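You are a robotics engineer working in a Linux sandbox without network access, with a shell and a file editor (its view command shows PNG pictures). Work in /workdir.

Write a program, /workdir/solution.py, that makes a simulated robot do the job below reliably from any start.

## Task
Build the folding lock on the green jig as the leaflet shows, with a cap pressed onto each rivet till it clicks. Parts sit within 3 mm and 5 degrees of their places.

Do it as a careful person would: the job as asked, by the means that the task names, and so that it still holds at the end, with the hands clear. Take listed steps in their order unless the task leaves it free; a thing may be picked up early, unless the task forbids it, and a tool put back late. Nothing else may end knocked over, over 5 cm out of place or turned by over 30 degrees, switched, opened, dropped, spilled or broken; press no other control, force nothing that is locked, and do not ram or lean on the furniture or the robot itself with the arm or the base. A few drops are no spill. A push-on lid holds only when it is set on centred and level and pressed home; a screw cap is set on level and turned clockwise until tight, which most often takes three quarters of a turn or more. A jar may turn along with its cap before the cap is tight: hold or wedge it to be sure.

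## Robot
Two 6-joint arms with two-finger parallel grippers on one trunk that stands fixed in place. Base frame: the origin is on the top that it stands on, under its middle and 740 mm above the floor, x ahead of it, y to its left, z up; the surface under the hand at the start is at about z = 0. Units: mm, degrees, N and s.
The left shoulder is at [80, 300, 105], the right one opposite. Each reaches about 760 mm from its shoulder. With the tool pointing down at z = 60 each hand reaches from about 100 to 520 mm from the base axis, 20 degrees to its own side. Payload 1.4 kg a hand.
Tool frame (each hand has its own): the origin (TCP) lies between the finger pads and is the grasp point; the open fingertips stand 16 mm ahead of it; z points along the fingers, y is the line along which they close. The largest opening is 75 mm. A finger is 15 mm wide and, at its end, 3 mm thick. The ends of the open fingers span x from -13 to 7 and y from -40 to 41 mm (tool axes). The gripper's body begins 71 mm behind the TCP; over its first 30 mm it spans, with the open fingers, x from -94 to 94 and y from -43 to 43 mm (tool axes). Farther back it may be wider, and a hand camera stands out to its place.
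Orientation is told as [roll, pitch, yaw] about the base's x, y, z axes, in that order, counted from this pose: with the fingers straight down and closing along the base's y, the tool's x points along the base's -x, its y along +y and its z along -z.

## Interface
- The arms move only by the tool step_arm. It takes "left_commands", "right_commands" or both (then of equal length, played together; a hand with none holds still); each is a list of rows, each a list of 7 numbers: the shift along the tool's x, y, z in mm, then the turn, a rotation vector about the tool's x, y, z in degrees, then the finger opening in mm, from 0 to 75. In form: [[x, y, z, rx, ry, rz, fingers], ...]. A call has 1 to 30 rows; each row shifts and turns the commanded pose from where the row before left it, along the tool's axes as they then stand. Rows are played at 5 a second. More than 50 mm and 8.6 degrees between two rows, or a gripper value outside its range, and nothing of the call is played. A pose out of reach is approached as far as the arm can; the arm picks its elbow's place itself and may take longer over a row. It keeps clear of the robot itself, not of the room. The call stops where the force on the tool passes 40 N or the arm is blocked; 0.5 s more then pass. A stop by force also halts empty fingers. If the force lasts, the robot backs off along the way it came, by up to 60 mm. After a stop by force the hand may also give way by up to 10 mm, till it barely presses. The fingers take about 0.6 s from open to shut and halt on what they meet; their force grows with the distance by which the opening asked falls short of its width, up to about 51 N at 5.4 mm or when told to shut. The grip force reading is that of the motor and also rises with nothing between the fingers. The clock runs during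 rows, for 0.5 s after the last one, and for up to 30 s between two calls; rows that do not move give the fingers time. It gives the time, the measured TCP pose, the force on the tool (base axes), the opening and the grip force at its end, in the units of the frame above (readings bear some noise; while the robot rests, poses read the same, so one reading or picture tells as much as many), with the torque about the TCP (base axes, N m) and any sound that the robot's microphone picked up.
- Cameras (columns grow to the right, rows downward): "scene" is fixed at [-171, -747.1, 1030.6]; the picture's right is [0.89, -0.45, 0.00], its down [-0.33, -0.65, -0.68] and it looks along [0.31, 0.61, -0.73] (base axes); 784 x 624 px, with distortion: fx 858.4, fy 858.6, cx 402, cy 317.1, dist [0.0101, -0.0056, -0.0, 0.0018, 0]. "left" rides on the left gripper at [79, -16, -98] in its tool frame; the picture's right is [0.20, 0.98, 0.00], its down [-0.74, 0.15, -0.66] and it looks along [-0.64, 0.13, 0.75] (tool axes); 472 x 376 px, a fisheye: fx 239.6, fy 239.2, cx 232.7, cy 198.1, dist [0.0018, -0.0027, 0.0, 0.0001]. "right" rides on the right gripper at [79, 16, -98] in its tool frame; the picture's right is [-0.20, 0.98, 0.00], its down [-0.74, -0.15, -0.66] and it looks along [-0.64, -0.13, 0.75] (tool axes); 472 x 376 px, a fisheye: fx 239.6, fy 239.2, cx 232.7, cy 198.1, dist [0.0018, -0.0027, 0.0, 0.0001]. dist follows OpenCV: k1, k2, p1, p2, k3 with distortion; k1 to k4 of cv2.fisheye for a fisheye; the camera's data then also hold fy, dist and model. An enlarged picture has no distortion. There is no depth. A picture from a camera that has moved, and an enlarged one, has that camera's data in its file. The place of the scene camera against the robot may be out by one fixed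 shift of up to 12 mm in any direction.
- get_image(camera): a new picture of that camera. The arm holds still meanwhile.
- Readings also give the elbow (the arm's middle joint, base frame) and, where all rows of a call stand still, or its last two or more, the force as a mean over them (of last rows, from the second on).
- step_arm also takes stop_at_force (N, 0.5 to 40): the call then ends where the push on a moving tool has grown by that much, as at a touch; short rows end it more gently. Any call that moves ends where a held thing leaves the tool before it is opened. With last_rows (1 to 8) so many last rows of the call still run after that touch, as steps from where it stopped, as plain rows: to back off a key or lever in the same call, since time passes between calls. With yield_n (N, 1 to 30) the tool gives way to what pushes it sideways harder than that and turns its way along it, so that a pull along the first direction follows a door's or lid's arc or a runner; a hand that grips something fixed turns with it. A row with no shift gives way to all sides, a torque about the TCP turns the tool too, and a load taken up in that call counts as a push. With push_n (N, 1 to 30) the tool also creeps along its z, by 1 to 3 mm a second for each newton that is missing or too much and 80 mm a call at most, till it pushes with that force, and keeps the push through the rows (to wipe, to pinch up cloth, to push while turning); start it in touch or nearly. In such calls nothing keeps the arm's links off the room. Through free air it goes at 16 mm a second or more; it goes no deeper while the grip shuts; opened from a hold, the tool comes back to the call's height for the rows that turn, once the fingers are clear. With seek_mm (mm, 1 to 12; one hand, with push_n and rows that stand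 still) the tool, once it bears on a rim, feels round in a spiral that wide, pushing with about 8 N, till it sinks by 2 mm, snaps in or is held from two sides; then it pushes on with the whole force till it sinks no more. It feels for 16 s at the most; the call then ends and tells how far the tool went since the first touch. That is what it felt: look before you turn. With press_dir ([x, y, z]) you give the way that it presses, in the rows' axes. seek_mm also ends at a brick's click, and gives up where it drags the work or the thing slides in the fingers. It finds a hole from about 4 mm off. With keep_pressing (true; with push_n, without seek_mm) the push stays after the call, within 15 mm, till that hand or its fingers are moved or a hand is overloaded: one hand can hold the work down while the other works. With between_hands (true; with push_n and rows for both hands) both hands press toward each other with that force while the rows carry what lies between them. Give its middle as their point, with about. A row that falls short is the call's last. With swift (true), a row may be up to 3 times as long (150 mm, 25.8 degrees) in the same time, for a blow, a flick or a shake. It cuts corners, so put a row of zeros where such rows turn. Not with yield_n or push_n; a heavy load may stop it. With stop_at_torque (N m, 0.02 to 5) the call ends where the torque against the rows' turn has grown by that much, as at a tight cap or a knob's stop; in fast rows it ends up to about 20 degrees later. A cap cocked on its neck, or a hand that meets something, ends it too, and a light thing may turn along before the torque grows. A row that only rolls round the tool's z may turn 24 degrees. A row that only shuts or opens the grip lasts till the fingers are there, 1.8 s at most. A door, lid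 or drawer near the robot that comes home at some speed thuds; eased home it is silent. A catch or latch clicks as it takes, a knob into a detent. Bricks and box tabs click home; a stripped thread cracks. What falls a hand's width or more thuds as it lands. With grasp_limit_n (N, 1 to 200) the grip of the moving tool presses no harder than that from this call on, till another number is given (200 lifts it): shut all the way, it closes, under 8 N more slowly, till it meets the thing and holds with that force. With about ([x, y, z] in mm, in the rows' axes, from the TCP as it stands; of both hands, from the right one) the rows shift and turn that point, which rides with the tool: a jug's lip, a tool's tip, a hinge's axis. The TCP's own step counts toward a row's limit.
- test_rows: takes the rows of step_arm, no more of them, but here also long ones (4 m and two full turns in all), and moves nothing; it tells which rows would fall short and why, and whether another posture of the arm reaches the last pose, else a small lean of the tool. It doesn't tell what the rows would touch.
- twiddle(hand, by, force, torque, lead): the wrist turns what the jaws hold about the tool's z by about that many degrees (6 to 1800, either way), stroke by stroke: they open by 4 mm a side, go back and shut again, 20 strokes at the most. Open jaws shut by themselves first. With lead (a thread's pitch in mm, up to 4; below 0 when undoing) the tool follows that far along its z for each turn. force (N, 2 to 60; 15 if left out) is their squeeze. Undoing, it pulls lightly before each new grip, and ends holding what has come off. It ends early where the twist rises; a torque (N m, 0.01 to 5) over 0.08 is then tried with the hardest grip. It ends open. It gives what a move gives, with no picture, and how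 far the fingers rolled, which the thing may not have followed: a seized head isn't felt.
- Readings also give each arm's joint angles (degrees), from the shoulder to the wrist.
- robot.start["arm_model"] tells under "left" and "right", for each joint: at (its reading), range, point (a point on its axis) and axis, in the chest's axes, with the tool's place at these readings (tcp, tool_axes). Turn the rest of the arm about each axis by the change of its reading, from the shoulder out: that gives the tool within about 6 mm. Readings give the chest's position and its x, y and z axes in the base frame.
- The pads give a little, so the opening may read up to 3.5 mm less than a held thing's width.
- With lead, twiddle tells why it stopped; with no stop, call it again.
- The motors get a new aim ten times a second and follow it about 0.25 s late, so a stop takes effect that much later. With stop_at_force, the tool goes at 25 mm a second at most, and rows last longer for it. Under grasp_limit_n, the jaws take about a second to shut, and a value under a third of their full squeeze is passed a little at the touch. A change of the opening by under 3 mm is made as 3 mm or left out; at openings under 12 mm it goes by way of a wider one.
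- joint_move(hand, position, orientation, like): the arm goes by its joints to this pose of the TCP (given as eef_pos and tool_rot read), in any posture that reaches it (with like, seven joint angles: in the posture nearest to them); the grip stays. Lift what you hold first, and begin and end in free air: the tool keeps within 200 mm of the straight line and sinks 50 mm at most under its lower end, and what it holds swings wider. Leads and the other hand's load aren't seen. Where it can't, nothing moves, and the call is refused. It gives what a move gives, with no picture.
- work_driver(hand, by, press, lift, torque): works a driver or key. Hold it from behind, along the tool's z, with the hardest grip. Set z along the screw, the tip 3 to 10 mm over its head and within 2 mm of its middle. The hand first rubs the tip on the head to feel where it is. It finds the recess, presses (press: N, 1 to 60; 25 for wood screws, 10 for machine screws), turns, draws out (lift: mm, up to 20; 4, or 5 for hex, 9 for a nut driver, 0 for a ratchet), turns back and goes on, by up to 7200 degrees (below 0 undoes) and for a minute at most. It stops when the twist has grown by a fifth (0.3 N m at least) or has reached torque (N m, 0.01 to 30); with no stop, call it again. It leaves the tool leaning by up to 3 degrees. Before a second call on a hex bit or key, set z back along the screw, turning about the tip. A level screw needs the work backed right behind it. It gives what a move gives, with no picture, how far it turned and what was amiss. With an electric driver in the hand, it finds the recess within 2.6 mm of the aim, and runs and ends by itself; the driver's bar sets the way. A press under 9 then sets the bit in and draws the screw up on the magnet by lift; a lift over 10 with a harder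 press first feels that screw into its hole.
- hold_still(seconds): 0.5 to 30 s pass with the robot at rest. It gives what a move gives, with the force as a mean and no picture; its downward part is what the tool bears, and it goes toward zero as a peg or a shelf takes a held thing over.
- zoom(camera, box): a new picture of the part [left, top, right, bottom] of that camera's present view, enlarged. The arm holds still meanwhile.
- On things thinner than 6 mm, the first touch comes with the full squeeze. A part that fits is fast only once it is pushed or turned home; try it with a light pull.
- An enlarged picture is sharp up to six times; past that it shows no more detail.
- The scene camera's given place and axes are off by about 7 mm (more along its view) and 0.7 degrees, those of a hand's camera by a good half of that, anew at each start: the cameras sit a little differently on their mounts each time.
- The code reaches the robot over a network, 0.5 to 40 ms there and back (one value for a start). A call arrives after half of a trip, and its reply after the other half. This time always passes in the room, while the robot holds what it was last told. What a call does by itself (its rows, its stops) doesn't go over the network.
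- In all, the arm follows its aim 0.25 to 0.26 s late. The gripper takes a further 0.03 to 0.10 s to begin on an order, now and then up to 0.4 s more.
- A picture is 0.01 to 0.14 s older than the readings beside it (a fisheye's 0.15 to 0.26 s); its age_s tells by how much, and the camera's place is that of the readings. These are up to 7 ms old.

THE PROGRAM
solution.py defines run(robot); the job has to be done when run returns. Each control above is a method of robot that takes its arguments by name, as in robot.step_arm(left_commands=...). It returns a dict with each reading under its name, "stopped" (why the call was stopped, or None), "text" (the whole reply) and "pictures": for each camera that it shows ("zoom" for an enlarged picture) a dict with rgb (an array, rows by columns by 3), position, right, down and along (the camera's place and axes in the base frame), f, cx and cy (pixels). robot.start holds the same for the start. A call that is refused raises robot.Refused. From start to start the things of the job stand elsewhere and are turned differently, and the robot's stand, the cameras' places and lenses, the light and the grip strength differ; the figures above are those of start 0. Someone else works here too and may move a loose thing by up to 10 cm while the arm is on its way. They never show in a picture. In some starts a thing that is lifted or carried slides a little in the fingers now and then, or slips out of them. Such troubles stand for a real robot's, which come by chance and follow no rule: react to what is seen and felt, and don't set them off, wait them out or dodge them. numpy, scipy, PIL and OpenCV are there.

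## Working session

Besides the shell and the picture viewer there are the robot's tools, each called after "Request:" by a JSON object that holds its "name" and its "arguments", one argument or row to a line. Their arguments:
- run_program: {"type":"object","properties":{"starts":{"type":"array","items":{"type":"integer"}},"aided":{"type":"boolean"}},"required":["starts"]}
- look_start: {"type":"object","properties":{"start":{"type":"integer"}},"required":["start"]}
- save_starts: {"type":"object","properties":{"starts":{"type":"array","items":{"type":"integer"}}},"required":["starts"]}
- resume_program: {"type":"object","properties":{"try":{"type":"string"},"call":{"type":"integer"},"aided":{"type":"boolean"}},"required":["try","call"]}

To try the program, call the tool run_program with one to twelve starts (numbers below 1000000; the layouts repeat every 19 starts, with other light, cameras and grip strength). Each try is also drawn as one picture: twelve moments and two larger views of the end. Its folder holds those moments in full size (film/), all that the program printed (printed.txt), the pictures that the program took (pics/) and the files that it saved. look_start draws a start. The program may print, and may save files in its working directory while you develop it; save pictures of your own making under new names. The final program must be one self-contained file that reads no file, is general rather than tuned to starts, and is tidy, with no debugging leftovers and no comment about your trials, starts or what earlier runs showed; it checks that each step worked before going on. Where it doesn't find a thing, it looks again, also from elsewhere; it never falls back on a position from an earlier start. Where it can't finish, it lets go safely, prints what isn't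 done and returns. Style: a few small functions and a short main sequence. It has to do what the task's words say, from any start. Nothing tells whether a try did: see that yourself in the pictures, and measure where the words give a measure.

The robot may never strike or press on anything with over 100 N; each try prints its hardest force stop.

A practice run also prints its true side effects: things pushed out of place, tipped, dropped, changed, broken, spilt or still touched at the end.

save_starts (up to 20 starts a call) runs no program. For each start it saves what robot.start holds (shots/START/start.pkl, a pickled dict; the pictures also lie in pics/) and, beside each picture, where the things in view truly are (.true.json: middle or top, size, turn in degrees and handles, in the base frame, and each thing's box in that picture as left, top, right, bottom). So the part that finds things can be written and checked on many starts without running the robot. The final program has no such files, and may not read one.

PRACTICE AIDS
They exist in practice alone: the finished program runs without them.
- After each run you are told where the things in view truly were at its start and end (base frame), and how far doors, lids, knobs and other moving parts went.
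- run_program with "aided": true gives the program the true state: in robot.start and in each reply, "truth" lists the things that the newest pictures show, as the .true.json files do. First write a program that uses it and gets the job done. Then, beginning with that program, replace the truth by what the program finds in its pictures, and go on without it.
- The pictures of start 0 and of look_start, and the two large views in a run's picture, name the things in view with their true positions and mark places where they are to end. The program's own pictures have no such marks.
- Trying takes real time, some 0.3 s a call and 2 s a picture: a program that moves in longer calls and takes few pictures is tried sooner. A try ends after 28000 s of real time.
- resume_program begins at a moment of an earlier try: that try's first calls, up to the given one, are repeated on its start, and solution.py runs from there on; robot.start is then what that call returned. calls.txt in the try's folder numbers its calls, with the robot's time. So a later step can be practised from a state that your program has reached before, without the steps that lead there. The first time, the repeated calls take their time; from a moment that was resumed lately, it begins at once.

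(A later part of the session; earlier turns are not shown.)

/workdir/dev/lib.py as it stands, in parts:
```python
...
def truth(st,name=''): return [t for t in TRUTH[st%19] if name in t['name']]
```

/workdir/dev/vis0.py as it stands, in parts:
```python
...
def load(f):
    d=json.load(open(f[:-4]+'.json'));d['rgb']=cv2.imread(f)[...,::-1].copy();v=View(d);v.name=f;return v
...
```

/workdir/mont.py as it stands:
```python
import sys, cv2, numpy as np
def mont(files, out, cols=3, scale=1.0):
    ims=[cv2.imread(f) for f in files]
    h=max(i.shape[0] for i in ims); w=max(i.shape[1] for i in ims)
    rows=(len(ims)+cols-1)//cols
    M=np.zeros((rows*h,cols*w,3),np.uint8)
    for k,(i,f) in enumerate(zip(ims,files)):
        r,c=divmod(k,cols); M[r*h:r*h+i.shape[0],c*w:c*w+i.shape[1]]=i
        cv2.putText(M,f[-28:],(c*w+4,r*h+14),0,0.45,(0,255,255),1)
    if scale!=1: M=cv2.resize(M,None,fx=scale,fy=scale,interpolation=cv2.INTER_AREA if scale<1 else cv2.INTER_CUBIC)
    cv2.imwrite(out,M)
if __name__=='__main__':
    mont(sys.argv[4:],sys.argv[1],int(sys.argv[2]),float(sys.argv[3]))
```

```bash
cd /workdir; cat src/p3_vision.py src/p4_arm.py
```

```text
# ---------------------------------------------------------------- pictures and edge fitting

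class View:
    """A picture, the pose of its camera, and the solids in front of it as (shape, pose)."""

    def __init__(self, picture, pose, solids=()):
        self.rgb, self.pose, self.solids = picture["rgb"], pose, list(solids)
        self.focal = np.array([picture["f"], picture.get("fy", picture["f"])])
        self.centre = np.array([picture["cx"], picture["cy"]])
        self.fisheye = picture["dist"] if picture.get("model") == "fisheye" else None
        self.slopes, self.fields = {}, {}

    @property
    def eye(self):
        return self.pose[:3, 3]

    def project(self, points):
        c = (points - self.eye) @ self.pose[:3, :3]
        if self.fisheye is None:
            return c[..., :2] / np.maximum(c[..., 2:], 1e-3) * self.focal + self.centre
        r = norm(c[..., :2], axis=-1, keepdims=True) + 1e-9
        angle = np.arctan2(r, c[..., 2:])
        return c[..., :2] / r * angle * np.polyval([*self.fisheye[::-1], 1], angle ** 2) * self.focal + self.centre

    def sees(self, points, solids=(), border=5):
        pixels = self.project(points)
        seen = ((pixels > border) & (pixels < np.array(self.rgb.shape[1::-1]) - 1 - border)).all(-1)
        if self.fisheye is not None:
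            seen &= norm(pixels - self.centre, axis=-1) < 235
        for shape, pose in [*self.solids, *solids]:
            back = inv(pose)
            seen[seen] = ~shape.hides(carry(back, points[seen]), carry(back, self.eye))
        return seen

    def slope(self, blur):
        """The colour gradients along the columns and rows, and the level of their noise."""
        if blur not in self.slopes:
            smooth = cv2.GaussianBlur(self.rgb.astype(np.float32), (0, 0), blur)
            du, dv = (cv2.Scharr(smooth, -1, *order, scale=1 / 32) for order in ((1, 0), (0, 1)))
            self.slopes[blur] = du, dv, max(2.5 * np.sqrt(np.median((du ** 2 + dv ** 2).sum(-1))), 1 / blur)
        return self.slopes[blur]

    def field(self, blur, spread):
        """Clear edges as complex numbers up to size 1, at twice the angle of their normals."""
        if (blur, spread) not in self.fields:
            du, dv, noise = self.slope(blur)
            field = ((du + 1j * dv) ** 2).sum(-1) / ((du ** 2 + dv ** 2).sum(-1) + noise ** 2)
            parts = cv2.GaussianBlur(np.dstack([field.real, field.imag]), (0, 0), spread)
            self.fields[blur, spread] = parts[..., 0] + 1j * parts[..., 1]
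        return self.fields[blur, spread]


def sample(image, pixels):
    pixels = pixels.astype(np.float32)
    return cv2.remap(image, pixels[..., 0], pixels[..., 1], cv2.INTER_LINEAR, borderMode=cv2.BORDER_REPLICATE)


class Edges:
    """The visible edges of rigidly joined pieces, given as (shape, pose in the whole), in one view."""

    def __init__(self, view, pieces, pose, around=()):
        self.view = view
        points, tangents, lengths = [], [], []
        for shape, place in pieces:
            p, t = shape.edges(carry(inv(pose @ place), view.eye))
            points.append(carry(place, p))
            tangents.append(t @ place[:3, :3].T)
            lengths.append(np.full(len(p), shape.spacing))
        solids = [(shape, pose @ place) for shape, place in pieces] + list(around)
        seen = view.sees(carry(pose, np.vstack(points)), solids)
        self.points, self.tangents, self.lengths = (np.concatenate(a)[seen] for a in (points, tangents, lengths))
        self.count = seen.sum()
        self.scale = view.focal[0] / np.median(norm(carry(pose, self.points) - view.eye, axis=1)) if self.count else 1
        self.blur = float(np.clip(round(0.15 * self.scale * 2) / 2, 0.8, 1.5))

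    def linear(self, pose):
        """Pixels, normals, and how the pixels follow a step of the pose."""
        def pixels_at(offset):
            return self.view.project(carry(pose, self.points + offset))
        pixels = pixels_at(0)
        along = pixels_at(0.01 * self.tangents) - pixels
        normals = along[:, ::-1] * [1, -1] / (norm(along, axis=1, keepdims=True) + 1e-12)
        by_shift = np.stack([pixels_at(0.01 * axis) - pixels for axis in np.eye(3)], -1) / 0.01
        return pixels, normals, np.dstack([by_shift, np.radians(np.cross(self.points[:, None], by_shift))])

    def support(self, pose, steps, spread):
        """How well the picture bears out the edges, 0 to 1, after each of some steps of the pose."""
        pixels, normals, jacobian = (a[::1 + self.count * len(steps) // 400000] for a in self.linear(pose))
        field = self.view.field(self.blur, round(max(0.5, spread * self.scale), 1))
        u, v = np.rint(pixels.T[:, None] + steps @ jacobian.transpose(1, 2, 0)).astype(int)
        values = field[np.clip(v, 0, field.shape[0] - 1), np.clip(u, 0, field.shape[1] - 1)]
        return (values @ (normals[:, 0] - 1j * normals[:, 1]) ** 2).real / len(pixels)

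    def measure(self, pose, reach):
        """Per edge point: the offset in pixels to the nearest clear edge, its clarity and the Jacobian."""
        pixels, normals, jacobian = self.linear(pose)
        reach = max(1.5, reach * self.scale)
        offsets = np.linspace(-1.5 * reach, 1.5 * reach, 2 * int(min(3 * reach, 30)) + 1)
        du, dv, noise = self.view.slope(self.blur)
        du, dv = (sample(d, pixels[:, None] + offsets[:, None] * normals[:, None]) for d in (du, dv))
        nu, nv = normals[:, 0, None, None], normals[:, 1, None, None]
        across, along = ((du * nu + dv * nv) ** 2).sum(-1), ((du * nv - dv * nu) ** 2).sum(-1)
        clarity = np.maximum(0, across - 3 * along) / (across + noise ** 2)
        peak = np.zeros(across.shape, bool)
        peak[:, 1:-1] = (across[:, 1:-1] > across[:, :-2]) & (across[:, 1:-1] >= across[:, 2:])
        merit = peak * clarity * across ** 0.15 * np.exp(-0.5 * (offsets / reach) ** 2)
        rows, best = np.arange(self.count), np.clip(merit.argmax(1), 1, len(offsets) - 2)
        a, b, c = (np.sqrt(across[rows, best + k]) for k in (-1, 0, 1))
        found = offsets[best] + np.clip(0.5 * (c - a) / (2 * b - a - c + 1e-9), -1, 1) * (offsets[1] - offsets[0])
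        return found, (peak * clarity)[rows, best], np.einsum("ni,nik->nk", normals, jacobian)


@dataclass
class Fit:
    pose: np.ndarray
    match: float = 0.0  # the share of the visible edges that was found
    length: float = 0.0  # mm of visible edges
    information: np.ndarray = None

    @property
    def evidence(self):
        return (self.match - 0.3) * self.length


def slack(shifts, turns, frame=None):
    """The inverse spread of a step of a pose, given along the axes of `frame` (in the pose's own axes)."""
    axes = np.eye(3) if frame is None else frame[:3, :3]
    return np.kron(np.eye(2), axes.T) / np.r_[np.broadcast_to(shifts, 3), np.broadcast_to(turns, 3)][:, None]


def search(views, pieces, pose, reaches, pitch, frame=None, around=()):
    """Tries a grid of steps of a pose, up to `reaches` along and about the axes of `frame`; gives the best and its support."""
    size = np.ptp(np.vstack([carry(place, shape.corners) for shape, place in pieces]), axis=0).max()
    pitches = np.repeat([pitch, np.degrees(2 * pitch / size)], 3)
    counts = np.rint(np.array(reaches) / pitches).astype(int)
    marks = np.indices(2 * counts + 1).reshape(6, -1).T - counts
    steps = marks[norm(marks[:, :3] / (counts[:3] + 0.5), axis=1) <= 1] * pitches
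    steps = steps if frame is None else steps @ np.kron(np.eye(2), frame[:3, :3].T)
    seen = [edges for edges in (Edges(view, pieces, pose, around) for view in views) if edges.count > 3]
    support = sum((edges.support(pose, steps, 0.7 * pitch) / len(seen) for edges in seen), np.zeros(len(steps)))
    return pose @ motion(steps[support.argmax()]), support.max()


def refine(views, pieces, pose, stiffness, prior=None, around=(), reach=1.0):
    """Fits the pose of some pieces to the edges in the views; `stiffness` holds it near the prior."""
    prior, holding = pose if prior is None else prior, stiffness.T @ stiffness
    seen = [edges for edges in (Edges(view, pieces, pose, around) for view in views) if edges.count > 3]
    if not seen:
        return Fit(pose)
    scale = np.concatenate([np.full(edges.count, edges.scale) for edges in seen])
    for width in [*np.geomspace(reach, 0.2, 5), 0.2]:
        found, clarity, jacobian = (np.concatenate(a) for a in zip(*(edges.measure(pose, width) for edges in seen)))
        tolerance, sigma = np.maximum(0.8, 0.7 * width * scale), np.maximum(0.5, 0.12 * scale)
        step, away = np.zeros(6), step_between(prior, pose)
        for _ in range(4):
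            agreement = clarity / (1 + ((found - jacobian @ step) / tolerance) ** 2) ** 2
            weights = agreement / np.maximum(sigma, 0.5 * tolerance) ** 2 / 4
            information = jacobian.T @ (weights[:, None] * jacobian)
            step = np.linalg.solve(information + holding, jacobian.T @ (weights * found) - holding @ away)
        pose = pose @ motion(step)
    lengths = np.concatenate([edges.lengths for edges in seen])
    close = clarity * np.exp(-0.5 * ((found - jacobian @ step) / np.maximum(0.8, 0.2 * scale)) ** 2)
    return Fit(pose, np.average(close, weights=lengths), lengths.sum(), information)


# ---------------------------------------------------------------- the arms

class Trouble(Exception):
    """A step has not worked."""


# What an arm's readings miss, by rows: the joints' zeros, their sag per N m, the seat of its base and that of its camera.
USUAL_ERRORS = np.array([[0] * 6, [0, 0.05, 0.08, 0.5, 0.5, 0], [0, 0, -3.5, 0, -0.9, 0], [0] * 6])
ERROR_SPREAD = np.array([[0.6, 1, 1.2, 3, 1.5, 4], [0, 0.05, 0.12, 0.3, 0.3, 0], [1.5, 1.5, 2, 0.3, 0.4, 0], [0.3, 0.2, 0.6, 0.4, 0.25, 0.25]])
PLAY = np.array([0.12, 0, 0, 0, 0, 0])
FRICTION = np.array([0.11, 0.24, 0.17, 0.35, 0.12, 0.17])  # degrees by which a joint stays behind its aim


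class Arm:
    def __init__(self, robot, hand):
        self.robot, self.hand = robot, hand
        self.errors = USUAL_ERRORS
        self.lens = robot.start["pictures"][hand]
        self.q, self.lag = None, np.zeros(6)
        self.take(robot.start)
        self.aim, self.grip, self.weight, self.parked = self.q, 75.0, 0.0, True
        camera = shift(*self.lens["position"])
        camera[:3, :3] = Rotation.from_matrix(np.array([self.lens[k] for k in ("right", "down", "along")]).T).as_matrix()
        self.mount = inv(tool_of(hand, self.q)) @ camera

    def take(self, reply):
        """Notes the readings of a reply."""
        pose = shift(*reply[self.hand + "_eef_pos"])
        pose[:3, :3] = Rotation.from_euler("xyz", reply[self.hand + "_tool_rot"], degrees=True).as_matrix()
        q = joints_of(self.hand, pose @ DOWN)
        if self.q is not None:
            self.lag = np.clip(self.lag - (q - self.q), -PLAY, PLAY)
        self.q, self.opening, self.reply = q, reply[self.hand + "_opening"], reply

    def bend(self, q):
        return self.errors[0] + self.errors[1] * weight_torques(self.hand, q)

    @property
    def seat(self):
        return shift(*SHOULDER[self.hand]) @ motion(self.errors[2]) @ shift(*-SHOULDER[self.hand])

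    @property
    def camera(self):
        return motion(self.errors[3]) @ self.mount

    def tool_at(self, q):
        """Where the tool truly is at these readings of the motors."""
        return self.seat @ tool_of(self.hand, q + self.bend(q))

    @property
    def tool(self):
        return self.tool_at(self.q + self.lag)

    def motors_for(self, tool):
        q = joints_of(self.hand, inv(self.seat) @ tool)
        return q - self.bend(q - self.errors[0])

    def droop(self, tool, force=None):
        """What the aims of the soft joints need beyond a pose to exert a force there, by default that which bears the load."""
        frames = chain(self.hand, joints_of(self.hand, tool))
        return np.degrees(torques(frames, carry(tool, [0, 0, 12]), [0, 0, self.weight if force is None else force]) / STIFFNESS)

    def rows(self, start, aims):
        poses = tool_of(self.hand, np.array([start, *aims]))
        return [[*map(float, step), float(self.grip)] for step in step_between(poses[:-1], poses[1:])]

    def play(self, aims):
        """Sends one row for each aim of the joints."""
        for first in range(0, len(aims), 30):
            some = aims[first:first + 30]
            self.take(self.robot.step_arm(**{self.hand + "_commands": self.rows(self.aim, some)}))
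            self.aim = some[-1]
            if self.reply["stopped"] or "out of reach" in self.reply["text"]:
                self.aim = self.q
                raise Trouble(self.reply["stopped"] or "the arm fell short")

    def ramp(self, start, end, stride):
        """Aims from start to end, at most `stride` mm apart."""
        poses = tool_of(self.hand, np.linspace(start, end, 9))
        step = step_between(poses[:-1], poses[1:])
        count = 8 * max(norm(step[:, :3], axis=1).max() / stride, norm(step[:, 3:], axis=1).max() / min(7, stride / 2))
        return list(np.linspace(start, end, int(count) + 2)[1:])

    def follow(self, way, stride=35.0, rest=1):
        aims = [self.aim]
        for q in way:
            aims += self.ramp(aims[-1], q, stride)
        self.play(aims[1:] + aims[-1:] * rest)

    def set_grip(self, opening):
        self.grip = opening
        self.play([self.aim] * 3)

    def view(self, picture):
        view = View(picture, np.eye(4))
        view.arm, view.q, view.opening = self, self.q + self.lag, self.opening
        return self.locate(view)

    def locate(self, view):
        """Places a view of this arm by what is now known of its errors."""
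        view.tool = self.tool_at(view.q)
        view.pose = view.tool @ self.camera
        view.solids = moved(view.tool, [*fingers(view.opening), (PALM, shift(-40))])
        return view

    def look(self):
        return self.view(self.robot.get_image(camera=self.hand)["pictures"][self.hand])

    def zoom(self, points, border=6.0):
        """An enlarged picture of some points, with a border in mm around them."""
        whole = View(self.lens, self.tool @ self.camera)
        pixels = whole.project(points)
        low, high = pixels.min(0), pixels.max(0)
        half = np.clip((high - low).max() / 2 + border * whole.focal[0] / norm(points - whole.eye, axis=1).min(), 38, 150)
        middle = np.clip((low + high) / 2, half, np.array(whole.rgb.shape[1::-1]) - 1 - half)
        box = [int(v) for v in np.r_[middle - half, middle + half]]
        return self.view(self.robot.zoom(camera=self.hand, box=box)["pictures"]["zoom"])


def pointing(x, y, z, yaw=0.0, pitch=0.0, roll=0.0):
    """A tool pose; a positive pitch raises the camera."""
    return shift(x, y, z) @ turn(Z, yaw) @ turn(Y, pitch) @ turn(X, roll) @ DOWN
```

```bash
cd /workdir; cat src/p5_survey.py src/p6_bench.py
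```

```text
# ---------------------------------------------------------------- finding the jig and gauging the arms on it

CELL = 2.0
PLAN = np.stack(np.meshgrid(np.arange(20, 660, CELL), np.arange(-620, 620, CELL), indexing="ij"), -1)


def cell_of(points):
    """The row and column of the plan under some points."""
    cells = np.rint((np.asarray(points)[..., :2] - PLAN[0, 0]) / CELL).astype(int)
    return tuple(np.moveaxis(np.clip(cells, 0, np.array(PLAN.shape[:2]) - 1), -1, 0))


def blurred(image, mm):
    return cv2.GaussianBlur(image.astype(np.float32), (0, 0), mm / CELL)


def from_above(view, z):
    """A view laid out on the level z: red and blue against green, brightness (all as logarithms), and where it is valid."""
    points = np.dstack([PLAN, np.full(PLAN.shape[:2], z)])
    coarse = points[1::4, 1::4]
    seen = view.sees(coarse.reshape(-1, 3)).reshape(coarse.shape[:2]).astype(np.uint8)
    seen = cv2.erode(np.kron(seen, np.ones((4, 4), np.uint8)), np.ones((5, 5))) > 0
    logs = np.log(sample(cv2.GaussianBlur(view.rgb.astype(np.float32), (0, 0), 0.7), view.project(points)) + 4)
    return np.dstack([logs[..., ::2] - logs[..., 1:2], logs[..., 1]]), seen


def gauge_mount(arm, views):
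    """Finds how the camera sits on the hand from the outline of the open fingers."""
    views, pieces = [View({**arm.lens, "rgb": view.rgb}, arm.mount) for view in views], fingers(75, -0.05)
    pose, _ = search(views[::2], pieces, np.eye(4), [12, 12, 12, 0, 0, 0], 1.5)
    for reach in (2.0, 0.6):
        pose = refine(views, pieces, pose, slack(5, 0.7), np.eye(4), reach=reach).pose
    arm.mount = inv(pose) @ arm.mount


def rings_in(view):
    """The directions from the camera to pale rings on green."""
    level = BOARD + 2.2
    picture, seen = from_above(view, level)
    r = norm(np.indices((21, 21)) - 10, axis=0) * CELL
    band, hole, around = (np.clip(np.minimum(r - a, b - r) / CELL + 0.5, 0, 1) for a, b in ((9, 13), (-9, 6), (16, 20)))
    band, hole, around = (cv2.filter2D(picture, -1, zone / zone.sum()) for zone in (band, hole, around))
    red = [1, 0, 1]
    contrast = (2 * band - hole - around) @ red / 2
    found = (contrast > 0.3) & (contrast == cv2.dilate(contrast, np.ones((15, 15)))) & ((band - hole) @ red > 0.25)
    found &= (around[..., :2] < band[..., :2] - [0.1, 0]).all(-1) & (cv2.erode(seen.astype(np.uint8), np.ones((13, 13))) > 0)
    rays = []
    for i, j in np.argwhere(found[1:-1, 1:-1] & (norm(PLAN - view.eye[:2], axis=-1) < 330)[1:-1, 1:-1]) + 1:
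        peak = [(c - a) / (2 * (2 * b - a - c)) for a, b, c in (contrast[i - 1:i + 2, j], contrast[i, j - 1:j + 2])]
        rays.append(carry(inv(view.pose), [*(PLAN[i, j] + CELL * np.array(peak)), level]))
    return [ray / norm(ray) for ray in rays]


def on_level(view, ray, z):
    way = view.pose[:3, :3] @ ray
    return view.eye + way * (z - view.eye[2]) / way[2]


def place_jig(sightings):
    """The pose of the jig, or that turned end for end, that puts its rings nearest to the sightings."""
    votes = np.zeros(PLAN.shape[:2])
    np.add.at(votes, cell_of([on_level(view, ray, BOARD) for view, ray in sightings]), 1)
    votes, middles = np.sqrt(blurred(votes, 12)), PLAN[20:-60:2, 100:-100:2].reshape(-1, 2)
    best = 0, None
    for yaw in range(0, 180, 3):
        score = votes[cell_of(middles[:, None] + carry(turn(Z, yaw), PINS[:6])[:, :2])].sum(1)
        best = max(best, (score.max(), shift(*middles[score.argmax()]) @ turn(Z, yaw)), key=lambda b: b[0])
    return best[1]


def gauge_arms(sightings, jig, reach):
    """Fits the arms' errors and the jig's pose to the sightings within `reach` of a ring; gives that pose and the misses."""
    rings, groups = PINS[:6] + [0, 0, 2.2], {}
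    for view, ray in sightings:
        distances = norm(carry(jig, rings) - on_level(view.arm.locate(view), ray, BOARD), axis=1)
        if distances.min() < reach:
            groups.setdefault(view.arm, []).append((view.q, ray, rings[distances.argmin()]))
    groups = {arm: [np.array(column) for column in zip(*rows)] for arm, rows in groups.items()}

    def adopt(p):
        pose, misses = jig @ shift(p[0], p[1]) @ turn(Z, p[2]), []
        for (arm, (q, rays, points)), errors in zip(groups.items(), p[3:].reshape(-1, 4, 6)):
            arm.errors = USUAL_ERRORS + ERROR_SPREAD * errors
            seen = carry(inv(arm.tool_at(q) @ arm.camera) @ pose, points[:, None])[:, 0]
            misses.append(np.degrees(seen / norm(seen, axis=1, keepdims=True) - rays))
        return pose, np.vstack(misses)

    def residuals(p):
        off = adopt(p)[1] / (reach / 60)
        return np.r_[(off / (1 + (off ** 2).sum(1, keepdims=True) / 4) ** 0.3).ravel(), p[3:]]

    known = [(arm.errors - USUAL_ERRORS) / np.maximum(ERROR_SPREAD, 1e-9) for arm in groups]
    pose, misses = adopt(least_squares(residuals, np.r_[0, 0, 0, np.ravel(known)], method="lm", max_nfev=1500).x)
    return pose, norm(misses, axis=1)


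def right_way_round(jig, views):
    """The rings look the same with the jig turned end for end; its board does not."""
    middle = shift(*PINS[:6].mean(0) * [1, 1, 0])
    ways = [jig, jig @ middle @ turn(Z, 180) @ inv(middle)]
    return max(ways, key=lambda way: sum(refine([view.arm.locate(view)], JIG[6:], way, slack(2, 0.5), reach=2).evidence for view in views))


# ---------------------------------------------------------------- the bench and moving over it

CLEAR = 52.0  # a height above all parts
EASY_JOINTS = np.array([0, 5, 98, 75, 0, 0])
PARKED = {"left": pointing(270, 400, 145, 20, -4), "right": pointing(290, -340, 145, -10, -4)}


def hand_points(opening):
    """Points on the fingers, from shut to this opening, and on the body of the hand."""
    points = [(x, y, z) for x in np.linspace(-94, 94, 9) for y in (-45, -15, 15, 45) for z in (-71, -120, -190)]
    for z in (16, 13, 9, 4, -2, -10, -20, -33, -47, -62):
        outer = opening / 2 + np.interp(-z, [-16, 11.6, 42, 62], [2.6, 7.3, 19.7, 25])
        for x in np.linspace(-5.2 - 1.15 * (16 - z), 6.5, 3 + (16 - z) // 8):
            points += [(x, y, z) for y in (-outer, 3 - opening / 2, opening / 2 - 3, outer)]
    return np.array(points)


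def covered(points):
    """The cells of the plan under the hull of some points."""
    hull = cv2.convexHull(np.rint((points[:, 1::-1] - PLAN[0, 0, ::-1]) / CELL * 16).astype(np.int32))
    return cv2.fillConvexPoly(np.zeros(PLAN.shape[:2], np.uint8), hull, 1, shift=4) > 0


def stacked(heights, pieces):
    for shape, pose in pieces:
        for corners in shape.solids:
            heights = np.maximum(heights, covered(carry(pose, corners)) * carry(pose, corners)[:, 2].max())
    return heights.astype(np.float32)


def widened(heights, mm):
    size = 2 * round(mm / CELL) + 1
    return cv2.dilate(heights.astype(np.float32), cv2.getStructuringElement(cv2.MORPH_ELLIPSE, (size, size)))


def overlap(heights, poses, points):
    """How deep points that ride on each pose dip into a height map; negative where they are above it."""
    placed = carry(poses.astype(np.float32), points)
    return (heights[cell_of(placed)] - placed[..., 2]).max(-1)


class Bench:
    """The arms, and what is known of the top in front of them."""

    def __init__(self, robot):
        self.robot, self.arms = robot, [Arm(robot, "right"), Arm(robot, "left")]
        self.random = np.random.default_rng(0)
        self.jig, self.boards = None, []
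        self.built, self.loose = [], []  # parts on the jig, in its frame, and parts elsewhere
        self.floor = np.zeros(PLAN.shape[:2])  # the level on which a loose part lies
        self.trunk = 400.0 * (np.min([norm(PLAN - p[:2], axis=-1) for p in (np.zeros(2), *SHOULDER.values())], 0) < 55)
        self.tall = self.trunk

    @property
    def assembly(self):
        return JIG + [part.piece for part in self.built]

    def pieces(self, without=None):
        jig = moved(self.jig, self.assembly) if self.jig is not None else []
        return jig + [part.piece for part in self.loose if part is not without]

    def near(self, point, without=None):
        """The pieces that may hide something at this point."""
        return [(shape, pose) for shape, pose in self.pieces(without)
                if norm(pose[:2, 3] - point[:2]) < 130 and carry(pose, shape.corners)[:, 2].max() > BOARD + 3]

    def heights(self, without=None):
        return stacked(np.maximum(self.floor, self.tall), self.pieces(without))


def travel(bench, arm, tool, load=np.zeros((0, 3))):
    """Takes an arm through free air, with the other one out of the way and as high as it needs to be."""
    for other in bench.arms:
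        if other is not arm and not other.parked:
            other.follow(clear_way(bench, other, PARKED[other.hand]))
            other.parked = True
    arm.parked = False
    arm.follow(clear_way(bench, arm, tool, load), rest=2)


def clear_way(bench, arm, tool, load=np.zeros((0, 3))):
    heights, points = widened(bench.heights(), 10), np.vstack([hand_points(arm.grip), load])
    ends = np.array([arm.aim, arm.motors_for(tool) + arm.droop(tool)])

    def way(share):
        return np.vstack([ends + share * (EASY_JOINTS - ends) * [0, 1, 1, 1, 1, 0], ends[1:]])

    def risk(share):
        tools = arm.tool_at(np.linspace(*way(share)[:2], 40))
        return np.maximum(0, overlap(heights, tools, points) + 25).mean() + 2 * share

    return way(min((0, 0.15, 0.3, 0.5, 0.75, 1), key=risk))


def vantages(bench, arm, count=6000):
    """Joint angles, drawn at random, at which the hand is well clear of everything."""
    low, high = [120, -260, 85, -180, -32, -22], [520, 260, 150, 180, 32, 22]
    x, y, *rest = bench.random.uniform(low, high, (4 * count, 6)).T
    tools = pointing(x, y * 1.5 + SHOULDER[arm.hand][1] / 2, *rest)
    q = arm.motors_for(tools)
    keep = (joint_room(q) > 8) & (norm(tools[:, :2, 3] - SHOULDER[arm.hand][:2], axis=1) > 190) & (abs(q[:, 0]) < 85)
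    q, tools = q[keep][:count], tools[keep][:count]
    return q[overlap(np.maximum(widened(bench.heights(), 30), CLEAR), tools, hand_points(75)[::3]) < -25]


def sight(arm, q, points):
    """For each set of joint angles: the distance along the top from the camera to each point, infinite if it is hidden."""
    tools = arm.tool_at(q)
    lens = View(arm.lens, arm.camera, [*fingers(75, 9), (PALM, shift(-40))])
    seen = lens.sees(carry(inv(tools), points).reshape(-1, 3), border=30).reshape(len(q), -1)
    return np.where(seen, norm(carry(tools, lens.eye[None])[..., :2] - points[:, :2], axis=-1), np.inf)


def ring_vantages(bench, arm, count=10):
    """Widely differing joint angles from which most rings are in view."""
    q = vantages(bench, arm)
    rings = (sight(arm, q, carry(bench.jig, PINS[:6])) < 270).sum(1)
    q = q[rings >= min(4, np.sort(rings)[-10 * count])]
    chosen = [np.median(q, 0)]
    for _ in range(count):
        chosen.append(q[norm((q[:, None] - chosen) / [20, 20, 30, 30, 25, 60], axis=-1).min(1).argmax()])
    return sorted(chosen[1:], key=lambda q: q[5])


def look_from(bench, arm, tool):
    arm.grip = 75.0
    travel(bench, arm, tool)
    return arm.look()


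def overview(bench):
    """Pictures of the whole top, never twice from quite the same places."""
    places = [(330, 300, 0), (380, 310, 50), (290, 320, 90), (300, 300, -85), (290, 140, 35), (260, 130, -40), (230, 60, -110)]
    views = []
    for arm, side in zip(bench.arms, (-1, 1)):
        for x, y, yaw in places + bench.random.uniform(-1, 1, (len(places), 3)) * [8, 15, 6]:
            views.append(look_from(bench, arm, pointing(x, side * y, 140, side * yaw, -4)))
    return views


def gauge(bench):
    """Finds the jig and learns each arm's errors from views of its rings; gives those views."""
    views = overview(bench)
    for arm in bench.arms:
        gauge_mount(arm, [view for view in views if view.arm is arm])
    sightings = [(view, ray) for view in views for ray in rings_in(view.arm.locate(view))]
    if len(sightings) < 8:
        raise Trouble("the jig was not found")
    jig = place_jig(sightings)
    for reach in (35, 15):
        jig, _ = gauge_arms(sightings, jig, reach)
    bench.jig = right_way_round(jig, views)
    far_end = carry(bench.jig, JIG[7][0].corners)[:, 0].max()
    unknown = np.maximum(2 * (PLAN[..., 0] - far_end), norm(PLAN - bench.jig[:2, 3], axis=-1) - 300)
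    bench.tall = np.maximum(bench.trunk, unknown)
    for arm in bench.arms[::-1]:
        for q in ring_vantages(bench, arm):
            views.append(look_from(bench, arm, arm.tool_at(q)))
            sightings += [(views[-1], ray) for ray in rings_in(views[-1])]
    for reach in (35, 15, 7):
        jig, misses = gauge_arms(sightings, jig, reach)
    if np.median(misses) > 0.4:
        raise Trouble("the views of the jig do not agree")
    bench.jig = right_way_round(jig, views)
    return views
```

```bash
cd /workdir; cat dev/lib.py dev/log.py dev/e8.py dev/s11.py dev/s6.py; ls runs | tail -50 | tr '\n' ' '; ls tmp | head -100 | tr '\n' ' '
```

```text
import sys,os,json,glob,pickle,time
import numpy as np
np.set_printoptions(precision=2,suppress=True,linewidth=190)
for _f in sorted(glob.glob('/workdir/src/p*.py')): exec(compile(open(_f).read(),_f,'exec'))
def loadpic(f):
    d=json.load(open(f[:-4]+'.json'));d['rgb']=cv2.imread(f)[...,::-1].copy();return d
def picpose(p):
    T=shift(*p['position']);U,_,V=np.linalg.svd(np.array([p['right'],p['down'],p['along']]).T);T[:3,:3]=U@V;return T
def picfiles(run,log):
    fs=sorted([f for f in glob.glob(run+'/pics/*.png') if not os.path.basename(f).startswith('000')],key=lambda f:int(os.path.basename(f).split('_')[0]))
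    idx=[i for i,l in enumerate(log) if l[0] in('get_image','zoom')]
    return dict(zip(idx,fs))
def overlay(view,items,k=2,gain=None,text=''):
    im=view.rgb[...,::-1].astype(np.float32);g=gain or min(3,230/np.percentile(im,99));im=cv2.resize(np.clip(im*g,0,255).astype(np.uint8),None,fx=k,fy=k,interpolation=cv2.INTER_CUBIC)
    for (pieces,pose,around),col in zip(items,[(0,255,255),(255,0,255),(255,255,0),(0,0,255)]*9):
        e=Edges(view,pieces,pose,around)
        for u in view.project(carry(pose,e.points)): cv2.circle(im,tuple(int(x) for x in np.rint(((u+.5)*k-.5)*8)),5 if k>1 else 4,col,-1,cv2.LINE_AA,3)
    for i,t in enumerate(text.split('\n')): cv2.putText(im,t,(4,14+14*i),0,.45,(255,255,255),1)
    return im
def sheet(ims,out,cols=3,scale=1):
    h=max(i.shape[0] for i in ims);w=max(i.shape[1] for i in ims);M=np.zeros((-(-len(ims)//cols)*h,cols*w,3),np.uint8)
    for n,i in enumerate(ims): r,c=divmod(n,cols);M[r*h:r*h+i.shape[0],c*w:c*w+i.shape[1]]=i
    cv2.imwrite(out,M if scale==1 else cv2.resize(M,None,fx=scale,fy=scale,interpolation=cv2.INTER_AREA))
I4=np.eye(4)
class Replay:
    """plays a logged run back, ignoring the arguments"""
    class Refused(Exception): pass
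    def __init__(s,run):
        s.log=pickle.load(open(run+'/log.pkl','rb'));s.files=picfiles(run,s.log);s.i=0;s.run=run
        s.start=dict(s.log[0][2]);s.start['pictures']={c:dict(p,rgb=cv2.imread(f'{run}/pics/000_{c}.png')[...,::-1].copy()) for c,p in s.start['pictures'].items()}
    def reply(s,i):
        r=dict(s.log[i][2])
        if i in s.files: r['pictures']={c:dict(p,rgb=cv2.imread(s.files[i])[...,::-1].copy()) for c,p in r['pictures'].items()}
        return r
    def __getattr__(s,n):
        def f(**k):
            s.i+=1;assert s.log[s.i][0]==n,(s.i,n,s.log[s.i][0]);return s.reply(s.i)
        return f
def rundir(st,first=12):
    return [d for d in sorted(glob.glob(f'/workdir/runs/*_start{st}')) if int(os.path.basename(d)[:3])>=first][0]
def logged_views(run):
    r=Replay(run);arms={h:Arm(r,h) for h in('right','left')};views=[]
    for i,(n,k,rep,tag) in enumerate(r.log[1:],1):
        if n=='step_arm':
            for h in arms:
                if h+'_commands' in k: arms[h].take(rep)
        if n=='get_image': views.append(arms[k['camera']].view(r.reply(i)['pictures'][k['camera']]))
    return r,arms,views
TRUTH=pickle.load(open('/workdir/dev/truth.pkl','rb'))
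def truth(st,name=''): return [t for t in TRUTH[st%19] if name in t['name']]
import pickle as _pickle
np.set_printoptions(precision=2,suppress=True,linewidth=200)
class Log:
    def __init__(s,robot): s.r=robot;s.log=[];s.Refused=robot.Refused;s.start=robot.start;s.tag=None;s.log.append(('start',{},s.strip(robot.start),None))
    def strip(s,r): return {k:(v if k!='pictures' else {c:{a:b for a,b in p.items() if a!='rgb'} for c,p in v.items()}) for k,v in r.items()}
    def __getattr__(s,n):
        def f(**k):
            r=getattr(s.r,n)(**k);s.log.append((n,k,s.strip(r),s.tag));return r
        return f
    def save(s): _pickle.dump(s.log,open('log.pkl','wb'))
def run(robot):
    robot=Log(robot)
    try:
        bench=Bench(robot);views=gauge(bench)
        print(bench.jig[:3,3],heading(bench.jig[:3,0]))
        for a in bench.arms: print(a.errors.reshape(5,6))
    finally: robot.save()
exec(open('dev/lib.py').read())
def gauged(run):
    r,arms,views=logged_views(run)
    for a in arms.values(): gauge_mount(a,[v for v in views if v.arm is a][:7])
    S=[(v,ray) for v in views[:14] for ray in rings_in(v.arm.locate(v))]
    jig=place_jig(S)
    for reach in(35,15): jig,m=gauge_arms(S,jig,reach)
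    S+=[(v,ray) for v in views[14:34] for ray in rings_in(v.arm.locate(v))]
    for reach in(35,15,7): jig,m=gauge_arms(S,jig,reach)
    return r,arms,views,right_way_round(jig,views),S,m
if __name__=='__main__':
  for st in [20,21,22,23,25,26,32,36]:
    t=time.time();r,arms,views,jig,S,m=gauged(rundir(st,14))
    pickle.dump(({h:(a.mount,a.errors) for h,a in arms.items()},jig),open(f'tmp/cal{st}.pkl','wb'))
    T=truth(st,'jig')[0];J=shift(*T['centre'][:2])@turn(Z,T['yaw']);W=jig@inv(J)
    print(st,len(S),len(m),'miss %.2f %.2f'%(np.median(m),m.max()),step_between(J,jig)[[0,1,5]],'%.0fs'%(time.time()-t))
    links=[(LINK.shape,shift(*l['centre'][:2],17)@turn(Z,90)) for l in truth(st,'black link')]
    c=shift(*np.mean([p[:3,3] for _,p in links],0));links=moved(inv(c),links)
    for v in views[7:11]:
        p,_=search([v],links,W@c,[8,8,6,0,0,0],1.5);f=refine([v],links,p,slack(8,2),W@c,reach=2);f=refine([v],links,f.pose,slack(8,2),W@c,reach=.7)
        print('    rack',step_between(W@c,f.pose),'%.2f'%f.match)
exec(open('dev/lib.py').read())
def calibrated(st):
    r,arms,views=logged_views(rundir(st));cal,jig=pickle.load(open(f'tmp/cal{st}.pkl','rb'))
    for h,a in arms.items(): a.mount,a.errors=cal[h]
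    for v in views: v.arm.locate(v)
    return arms,views,jig
def spots(view):
    picture,seen=from_above(view,10)
    small=np.clip(picture*[100,100,40]+[128,128,0],0,255).astype(np.uint8)
    d=(small.astype(np.float32)-cv2.medianBlur(small,21))/[100,100,40]*[1.5,1.5,1]
    odd=blurred(norm(d,axis=-1)*seen,4)
    return odd,seen
if __name__=='__main__':
  ims=[]
  for st in(2,9,14):
    arms,views,jig=calibrated(st)
    for v in views[:4]:
        odd,seen=spots(v);ok=(odd==cv2.dilate(odd,np.ones((11,11))))&(odd>0.08)&(norm(PLAN-v.eye[:2],axis=-1)<260)
        im=sample(v.rgb,v.project(np.dstack([PLAN,np.full(odd.shape,10)])))*seen[...,None]
        im=cv2.resize(im[290:30:-1,290:50:-1,::-1].copy(),None,fx=2,fy=2)
        for i,j in np.argwhere(ok):
            cv2.circle(im,(2*(290-j),2*(290-i)),12,(0,255,255) if odd[i,j]>0.13 else (255,0,0));cv2.putText(im,'%d'%(odd[i,j]*100),(2*(290-j)+10,2*(290-i)),0,.4,(255,255,255))
        ims.append(im)
  sheet(ims,'tmp/m.png',4)
002_start17 003_start17 004_start17 006_start28 006_start36 007_start36 008_start36 009_start36 010_start36 011_start36 012_start0 012_start1 012_start2 012_start3 012_start4 012_start5 012_start6 012_start7 012_start8 012_start9 013_start10 013_start11 013_start12 013_start13 013_start14 013_start15 013_start16 013_start17 013_start18 014_start20 014_start21 014_start22 014_start23 014_start25 014_start26 014_start32 014_start36 D.pkl cal0.pkl cal1.pkl cal10.pkl cal11.pkl cal12.pkl cal13.pkl cal14.pkl cal15.pkl cal16.pkl cal17.pkl cal18.pkl cal2.pkl cal20.pkl cal21.pkl cal22.pkl cal23.pkl cal25.pkl cal26.pkl cal3.pkl cal32.pkl cal36.pkl cal4.pkl cal5.pkl cal6.pkl cal7.pkl cal8.pkl cal9.pkl d1.py d2.py d3.py d4.py d5.py m.png m1.png m2.png m3.png obs.pkl 
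```

View /workdir/start0/pics/000_scene.png

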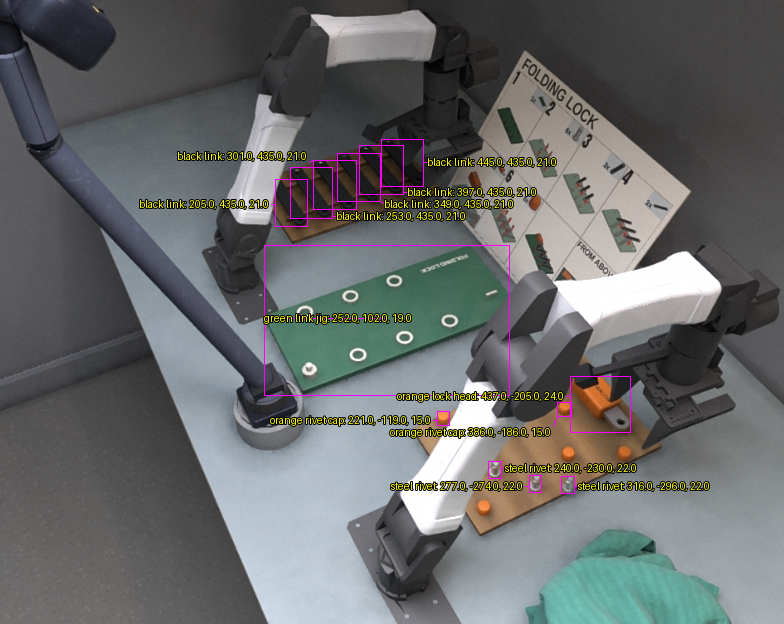

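```bash
cd /workdir; python3 - <<'E'
import pickle
T=pickle.load(open('dev/truth.pkl','rb'))
for t in T[0]: print(t)
E
ls shots | head -30; ls shots/0 shots/0/pics; cat runs/014_start20/calls.txt | tail -5; ls runs/014_start20
```

```text
{'name': 'green link jig', 'centre': [252.0, 102.0, 19.0], 'size': [380.0, 170.0, 37.0], 'yaw': 179.0, 'tilt': 0, 'foot_top_z': [0.0, 37.0]}
{'name': 'steel rivet', 'centre': [412.0, -115.0, 22.0], 'size': [16.0, 16.0, 25.0], 'yaw': 50.0, 'tilt': 0, 'foot_top_z': [9.0, 34.0]}
{'name': 'steel rivet', 'centre': [300.0, -179.0, 22.0], 'size': [16.0, 16.0, 25.0], 'yaw': 56.0, 'tilt': 0, 'foot_top_z': [9.0, 34.0]}
{'name': 'steel rivet', 'centre': [277.0, -274.0, 22.0], 'size': [16.0, 16.0, 25.0], 'yaw': -165.0, 'tilt': 0, 'foot_top_z': [9.0, 34.0]}
{'name': 'steel rivet', 'centre': [316.0, -296.0, 22.0], 'size': [16.0, 16.0, 25.0], 'yaw': -161.0, 'tilt': 0, 'foot_top_z': [9.0, 34.0]}
{'name': 'steel rivet', 'centre': [274.0, -98.0, 14.0], 'size': [16.0, 16.0, 25.0], 'yaw': 56.0, 'tilt': 22, 'foot_top_z': [-1.0, 30.0]}
{'name': 'steel rivet', 'centre': [240.0, -230.0, 22.0], 'size': [16.0, 16.0, 25.0], 'yaw': 109.0, 'tilt': 0, 'foot_top_z': [9.0, 34.0]}
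{'name': 'black link', 'centre': [205.0, 435.0, 21.0], 'size': [149.0, 24.0, 7.0], 'yaw': -90.0, 'tilt': 0, 'foot_top_z': [17.0, 24.0]}
{'name': 'black link', 'centre': [253.0, 435.0, 21.0], 'size': [149.0, 24.0, 7.0], 'yaw': -90.0, 'tilt': 0, 'foot_top_z': [17.0, 24.0]}
{'name': 'black link', 'centre': [301.0, 435.0, 21.0], 'size': [149.0, 24.0, 7.0], 'yaw': -90.0, 'tilt': 0, 'foot_top_z': [17.0, 24.0]}
{'name': 'black link', 'centre': [349.0, 435.0, 21.0], 'size': [149.0, 24.0, 7.0], 'yaw': -90.0, 'tilt': 0, 'foot_top_z': [17.0, 24.0]}
{'name': 'black link', 'centre': [397.0, 435.0, 21.0], 'size': [149.0, 24.0, 7.0], 'yaw': -90.0, 'tilt': 0, 'foot_top_z': [17.0, 24.0]}
{'name': 'black link', 'centre': [445.0, 435.0, 21.0], 'size': [149.0, 24.0, 7.0], 'yaw': -90.0, 'tilt': 0, 'foot_top_z': [17.0, 24.0]}
{'name': 'orange lock head', 'centre': [437.0, -205.0, 24.0], 'size': [111.0, 40.0, 30.0], 'yaw': -90.0, 'tilt': 0, 'foot_top_z': [9.0, 39.0]}
{'name': 'orange rivet cap', 'centre': [386.0, -186.0, 15.0], 'size': [18.0, 18.0, 13.0], 'yaw': -14.0, 'tilt': 0, 'foot_top_z': [9.0, 22.0]}
{'name': 'orange rivet cap', 'centre': [221.0, -119.0, 15.0], 'size': [18.0, 18.0, 13.0], 'yaw': 22.0, 'tilt': 0, 'foot_top_z': [9.0, 22.0]}
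{'name': 'orange rivet cap', 'centre': [345.0, -254.0, 15.0], 'size': [18.0, 18.0, 13.0], 'yaw': -37.0, 'tilt': 0, 'foot_top_z': [9.0, 22.0]}
{'name': 'orange rivet cap', 'centre': [197.0, -272.0, 15.0], 'size': [18.0, 18.0, 13.0], 'yaw': 9.0, 'tilt': 0, 'foot_top_z': [9.0, 22.0]}
0
1
10
11
12
13
14
15
16
17
18
19
2
20
21
22
23
24
25
26
27
28
29
3
30
31
32
33
34
35
shots/0:
pics
start.pkl

shots/0/pics:
000_left.json
000_left.png
000_left.true.json
000_right.json
000_right.png
000_right.true.json
000_scene.json
000_scene.png
000_scene.true.json
67 130.4 s get_image
68 133.6 s step_arm
69 133.6 s get_image
70 136.8 s step_arm
71 136.9 s get_image
calls.txt
film
film.png
log.pkl
pics
printed.txt
solution.py
```

```bash
cd /workdir; python3 - <<'E'
import pickle
T=pickle.load(open('dev/truth.pkl','rb'))
for s in range(19):
    L=T[s]
    f=lambda n:[t for t in L if n in t['name']]
    j=f('jig')[0];k=f('black link');h=f('head')
    print(s,'J',[int(x) for x in j['centre'][:2]],int(j['yaw']),'K',len(k),[int(x) for x in k[0]['centre']],int(k[0]['yaw']),[int(x) for x in k[-1]['centre'][:2]],'H',[([int(x) for x in t['centre']],int(t['yaw']),t['tilt']) for t in h])
    print('   R',' '.join('%d,%d,%d/%d'%(*t['centre'],t['tilt']) for t in f('steel')),'| C',' '.join('%d,%d,%d/%d'%(*t['centre'],t['tilt']) for t in f('cap')))
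E
```

```text
0 J [252, 102] 179 K 6 [205, 435, 21] -90 [445, 435] H [([437, -205, 24], -90, 0)]
   R 412,-115,22/0 300,-179,22/0 277,-274,22/0 316,-296,22/0 274,-98,14/22 240,-230,22/0 | C 386,-186,15/0 221,-119,15/0 345,-254,15/0 197,-272,15/0
1 J [355, 65] -90 K 6 [255, 385, 21] -90 [495, 385] H [([493, -340, 24], -22, 0)]
   R 289,-315,22/0 266,-254,22/0 301,-375,7/99 474,-226,22/0 302,-205,22/0 394,-345,22/0 | C 242,-343,15/0 194,-383,9/87 353,-256,15/0
2 J [305, 115] -90 K 6 [205, 435, 21] -90 [445, 435] H [([437, -205, 24], -90, 0)]
   R 271,-179,22/0 291,-297,22/0 326,-325,7/99 253,-324,7/99 496,-122,7/99 378,-265,22/0 | C 293,-136,15/0 308,-190,15/0 255,-260,15/0 368,-185,15/0
3 J [305, 15] -90 K 6 [205, 335, 21] -90 [445, 335] H [([465, -259, 24], -31, 0)]
   R 244,-221,22/0 189,-187,7/99 459,-408,13/0 209,-320,22/0 302,-425,7/99 262,-410,13/0 | C 294,-264,15/0 253,-349,15/0 208,-363,15/0
4 J [305, 15] -90 K 6 [205, 335, 21] -90 [445, 335] H [([472, -316, 25], -163, 10)]
   R 184,-409,13/0 197,-273,22/0 273,-410,13/0 361,-271,22/0 484,-231,13/0 269,-354,22/0 | C 375,-375,15/0 267,-226,15/0 223,-222,15/0
5 J [355, 65] -90 K 6 [255, 385, 21] -90 [495, 385] H [([510, -325, 24], 163, 0)]
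   R 362,-254,22/0 380,-303,22/0 226,-134,7/99 504,-171,22/0 332,-163,22/0 449,-200,22/0 | C 325,-252,15/0 283,-379,6/180 411,-251,15/0
6 J [355, 165] -90 K 6 [255, 485, 21] -90 [495, 485] H [([546, -203, 20], -50, 11)]
   R 263,-281,7/99 427,-248,22/0 345,-240,22/0 399,-115,22/0 418,-41,7/99 308,-43,7/99 | C 231,-200,15/0 266,-121,15/0
7 J [311, -111] -177 K 6 [255, 285, 21] -90 [495, 285] H [([476, -363, 24], -86, 0)]
   R 391,-427,22/0 300,-456,22/0 324,-388,22/0 536,-355,7/99 425,-322,22/0 331,-310,22/0 | C 492,-250,6/0 326,-268,6/0
8 J [355, 65] -90 K 6 [255, 385, 21] -90 [495, 385] H [([487, -255, 24], -90, 0)]
   R 332,-348,22/0 345,-256,22/0 355,-202,22/0 494,-337,22/0 237,-378,7/99 430,-215,22/0 | C 477,-130,6/180 240,-162,15/0 409,-263,15/0
9 J [355, 65] -90 K 6 [255, 385, 21] -90 [495, 385] H [([514, -321, 24], 108, 0)]
   R 435,-142,7/99 379,-343,22/0 275,-371,7/99 552,-179,7/99 414,-193,22/0 445,-326,22/0 | C 461,-231,15/0 495,-220,15/0 246,-171,15/0 299,-196,15/0
10 J [355, 65] -90 K 6 [255, 385, 21] -90 [495, 385] H [([487, -255, 24], -90, 0)]
   R 419,-306,22/0 289,-235,22/0 328,-276,22/0 402,-150,13/0 264,-348,22/0 325,-165,22/0 | C 253,-185,15/0 353,-324,15/0
11 J [305, 15] -90 K 6 [205, 335, 21] -90 [445, 335] H [([496, -341, 20], 63, 11)]
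   R 426,-223,22/0 292,-341,22/0 330,-322,22/0 291,-257,22/0 202,-359,22/0 209,-231,22/0 | C 209,-399,15/0 287,-211,15/0 244,-361,15/0
12 J [355, 65] -90 K 6 [255, 385, 21] -90 [495, 385] H [([475, -270, 24], -93, 0)]
   R 241,-174,22/0 366,-357,22/0 240,-318,22/0 307,-254,22/0 369,-232,22/0 335,-169,22/0 | C 445,-177,15/0 337,-279,15/0
13 J [304, -11] -174 K 6 [255, 385, 21] -90 [495, 385] H [([490, -230, 24], -42, 0)]
   R 340,-377,7/99 505,-328,22/0 291,-229,22/0 413,-307,22/0 347,-296,22/0 303,-268,22/0 | C 361,-195,15/0 257,-305,15/0
14 J [305, 15] -90 K 6 [205, 335, 21] -90 [445, 335] H [([461, -270, 24], 21, 0)]
   R 194,-422,7/99 332,-399,22/0 275,-267,22/0 306,-221,22/0 327,-349,22/0 157,-220,7/99 | C 234,-296,15/0 354,-279,15/0 410,-384,15/0 222,-212,15/0
15 J [355, 115] -90 K 6 [255, 435, 21] -90 [495, 435] H [([489, -230, 24], -94, 0)]
   R 299,-172,22/0 301,-260,22/0 431,-151,22/0 484,-146,22/0 372,-212,22/0 252,-148,22/0 | C 351,-286,15/0 248,-104,6/0 312,-214,15/0
16 J [306, -39] -94 K 6 [255, 285, 21] -90 [495, 285] H [([527, -328, 24], 125, 11)]
   R 388,-477,7/99 320,-374,22/0 415,-404,22/0 379,-310,22/0 299,-446,22/0 307,-415,22/0 | C 428,-485,6/180 284,-312,15/0
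17 J [305, 65] -90 K 6 [205, 385, 21] -90 [445, 385] H [([433, -261, 24], -89, 0)]
   R 265,-215,22/0 221,-293,22/0 424,-173,22/0 219,-218,22/0 271,-300,22/0 147,-353,7/99 | C 330,-151,6/0 234,-172,15/0 337,-339,15/0
18 J [304, 64] 43 K 6 [255, 385, 21] -90 [495, 385] H [([482, -293, 24], -97, 0)]
   R 484,-192,22/0 323,-192,22/0 247,-204,22/0 270,-379,7/99 402,-178,22/0 361,-376,7/99 | C 275,-283,15/0 311,-311,15/0 430,-283,15/0
```

```bash
cd /workdir; python3 mont.py tmp/m.png 4 0.5 shots/{1,2,3,5,7,9,13,14,16,17,18,11}/pics/000_scene.png
```

```text
(no output)
```

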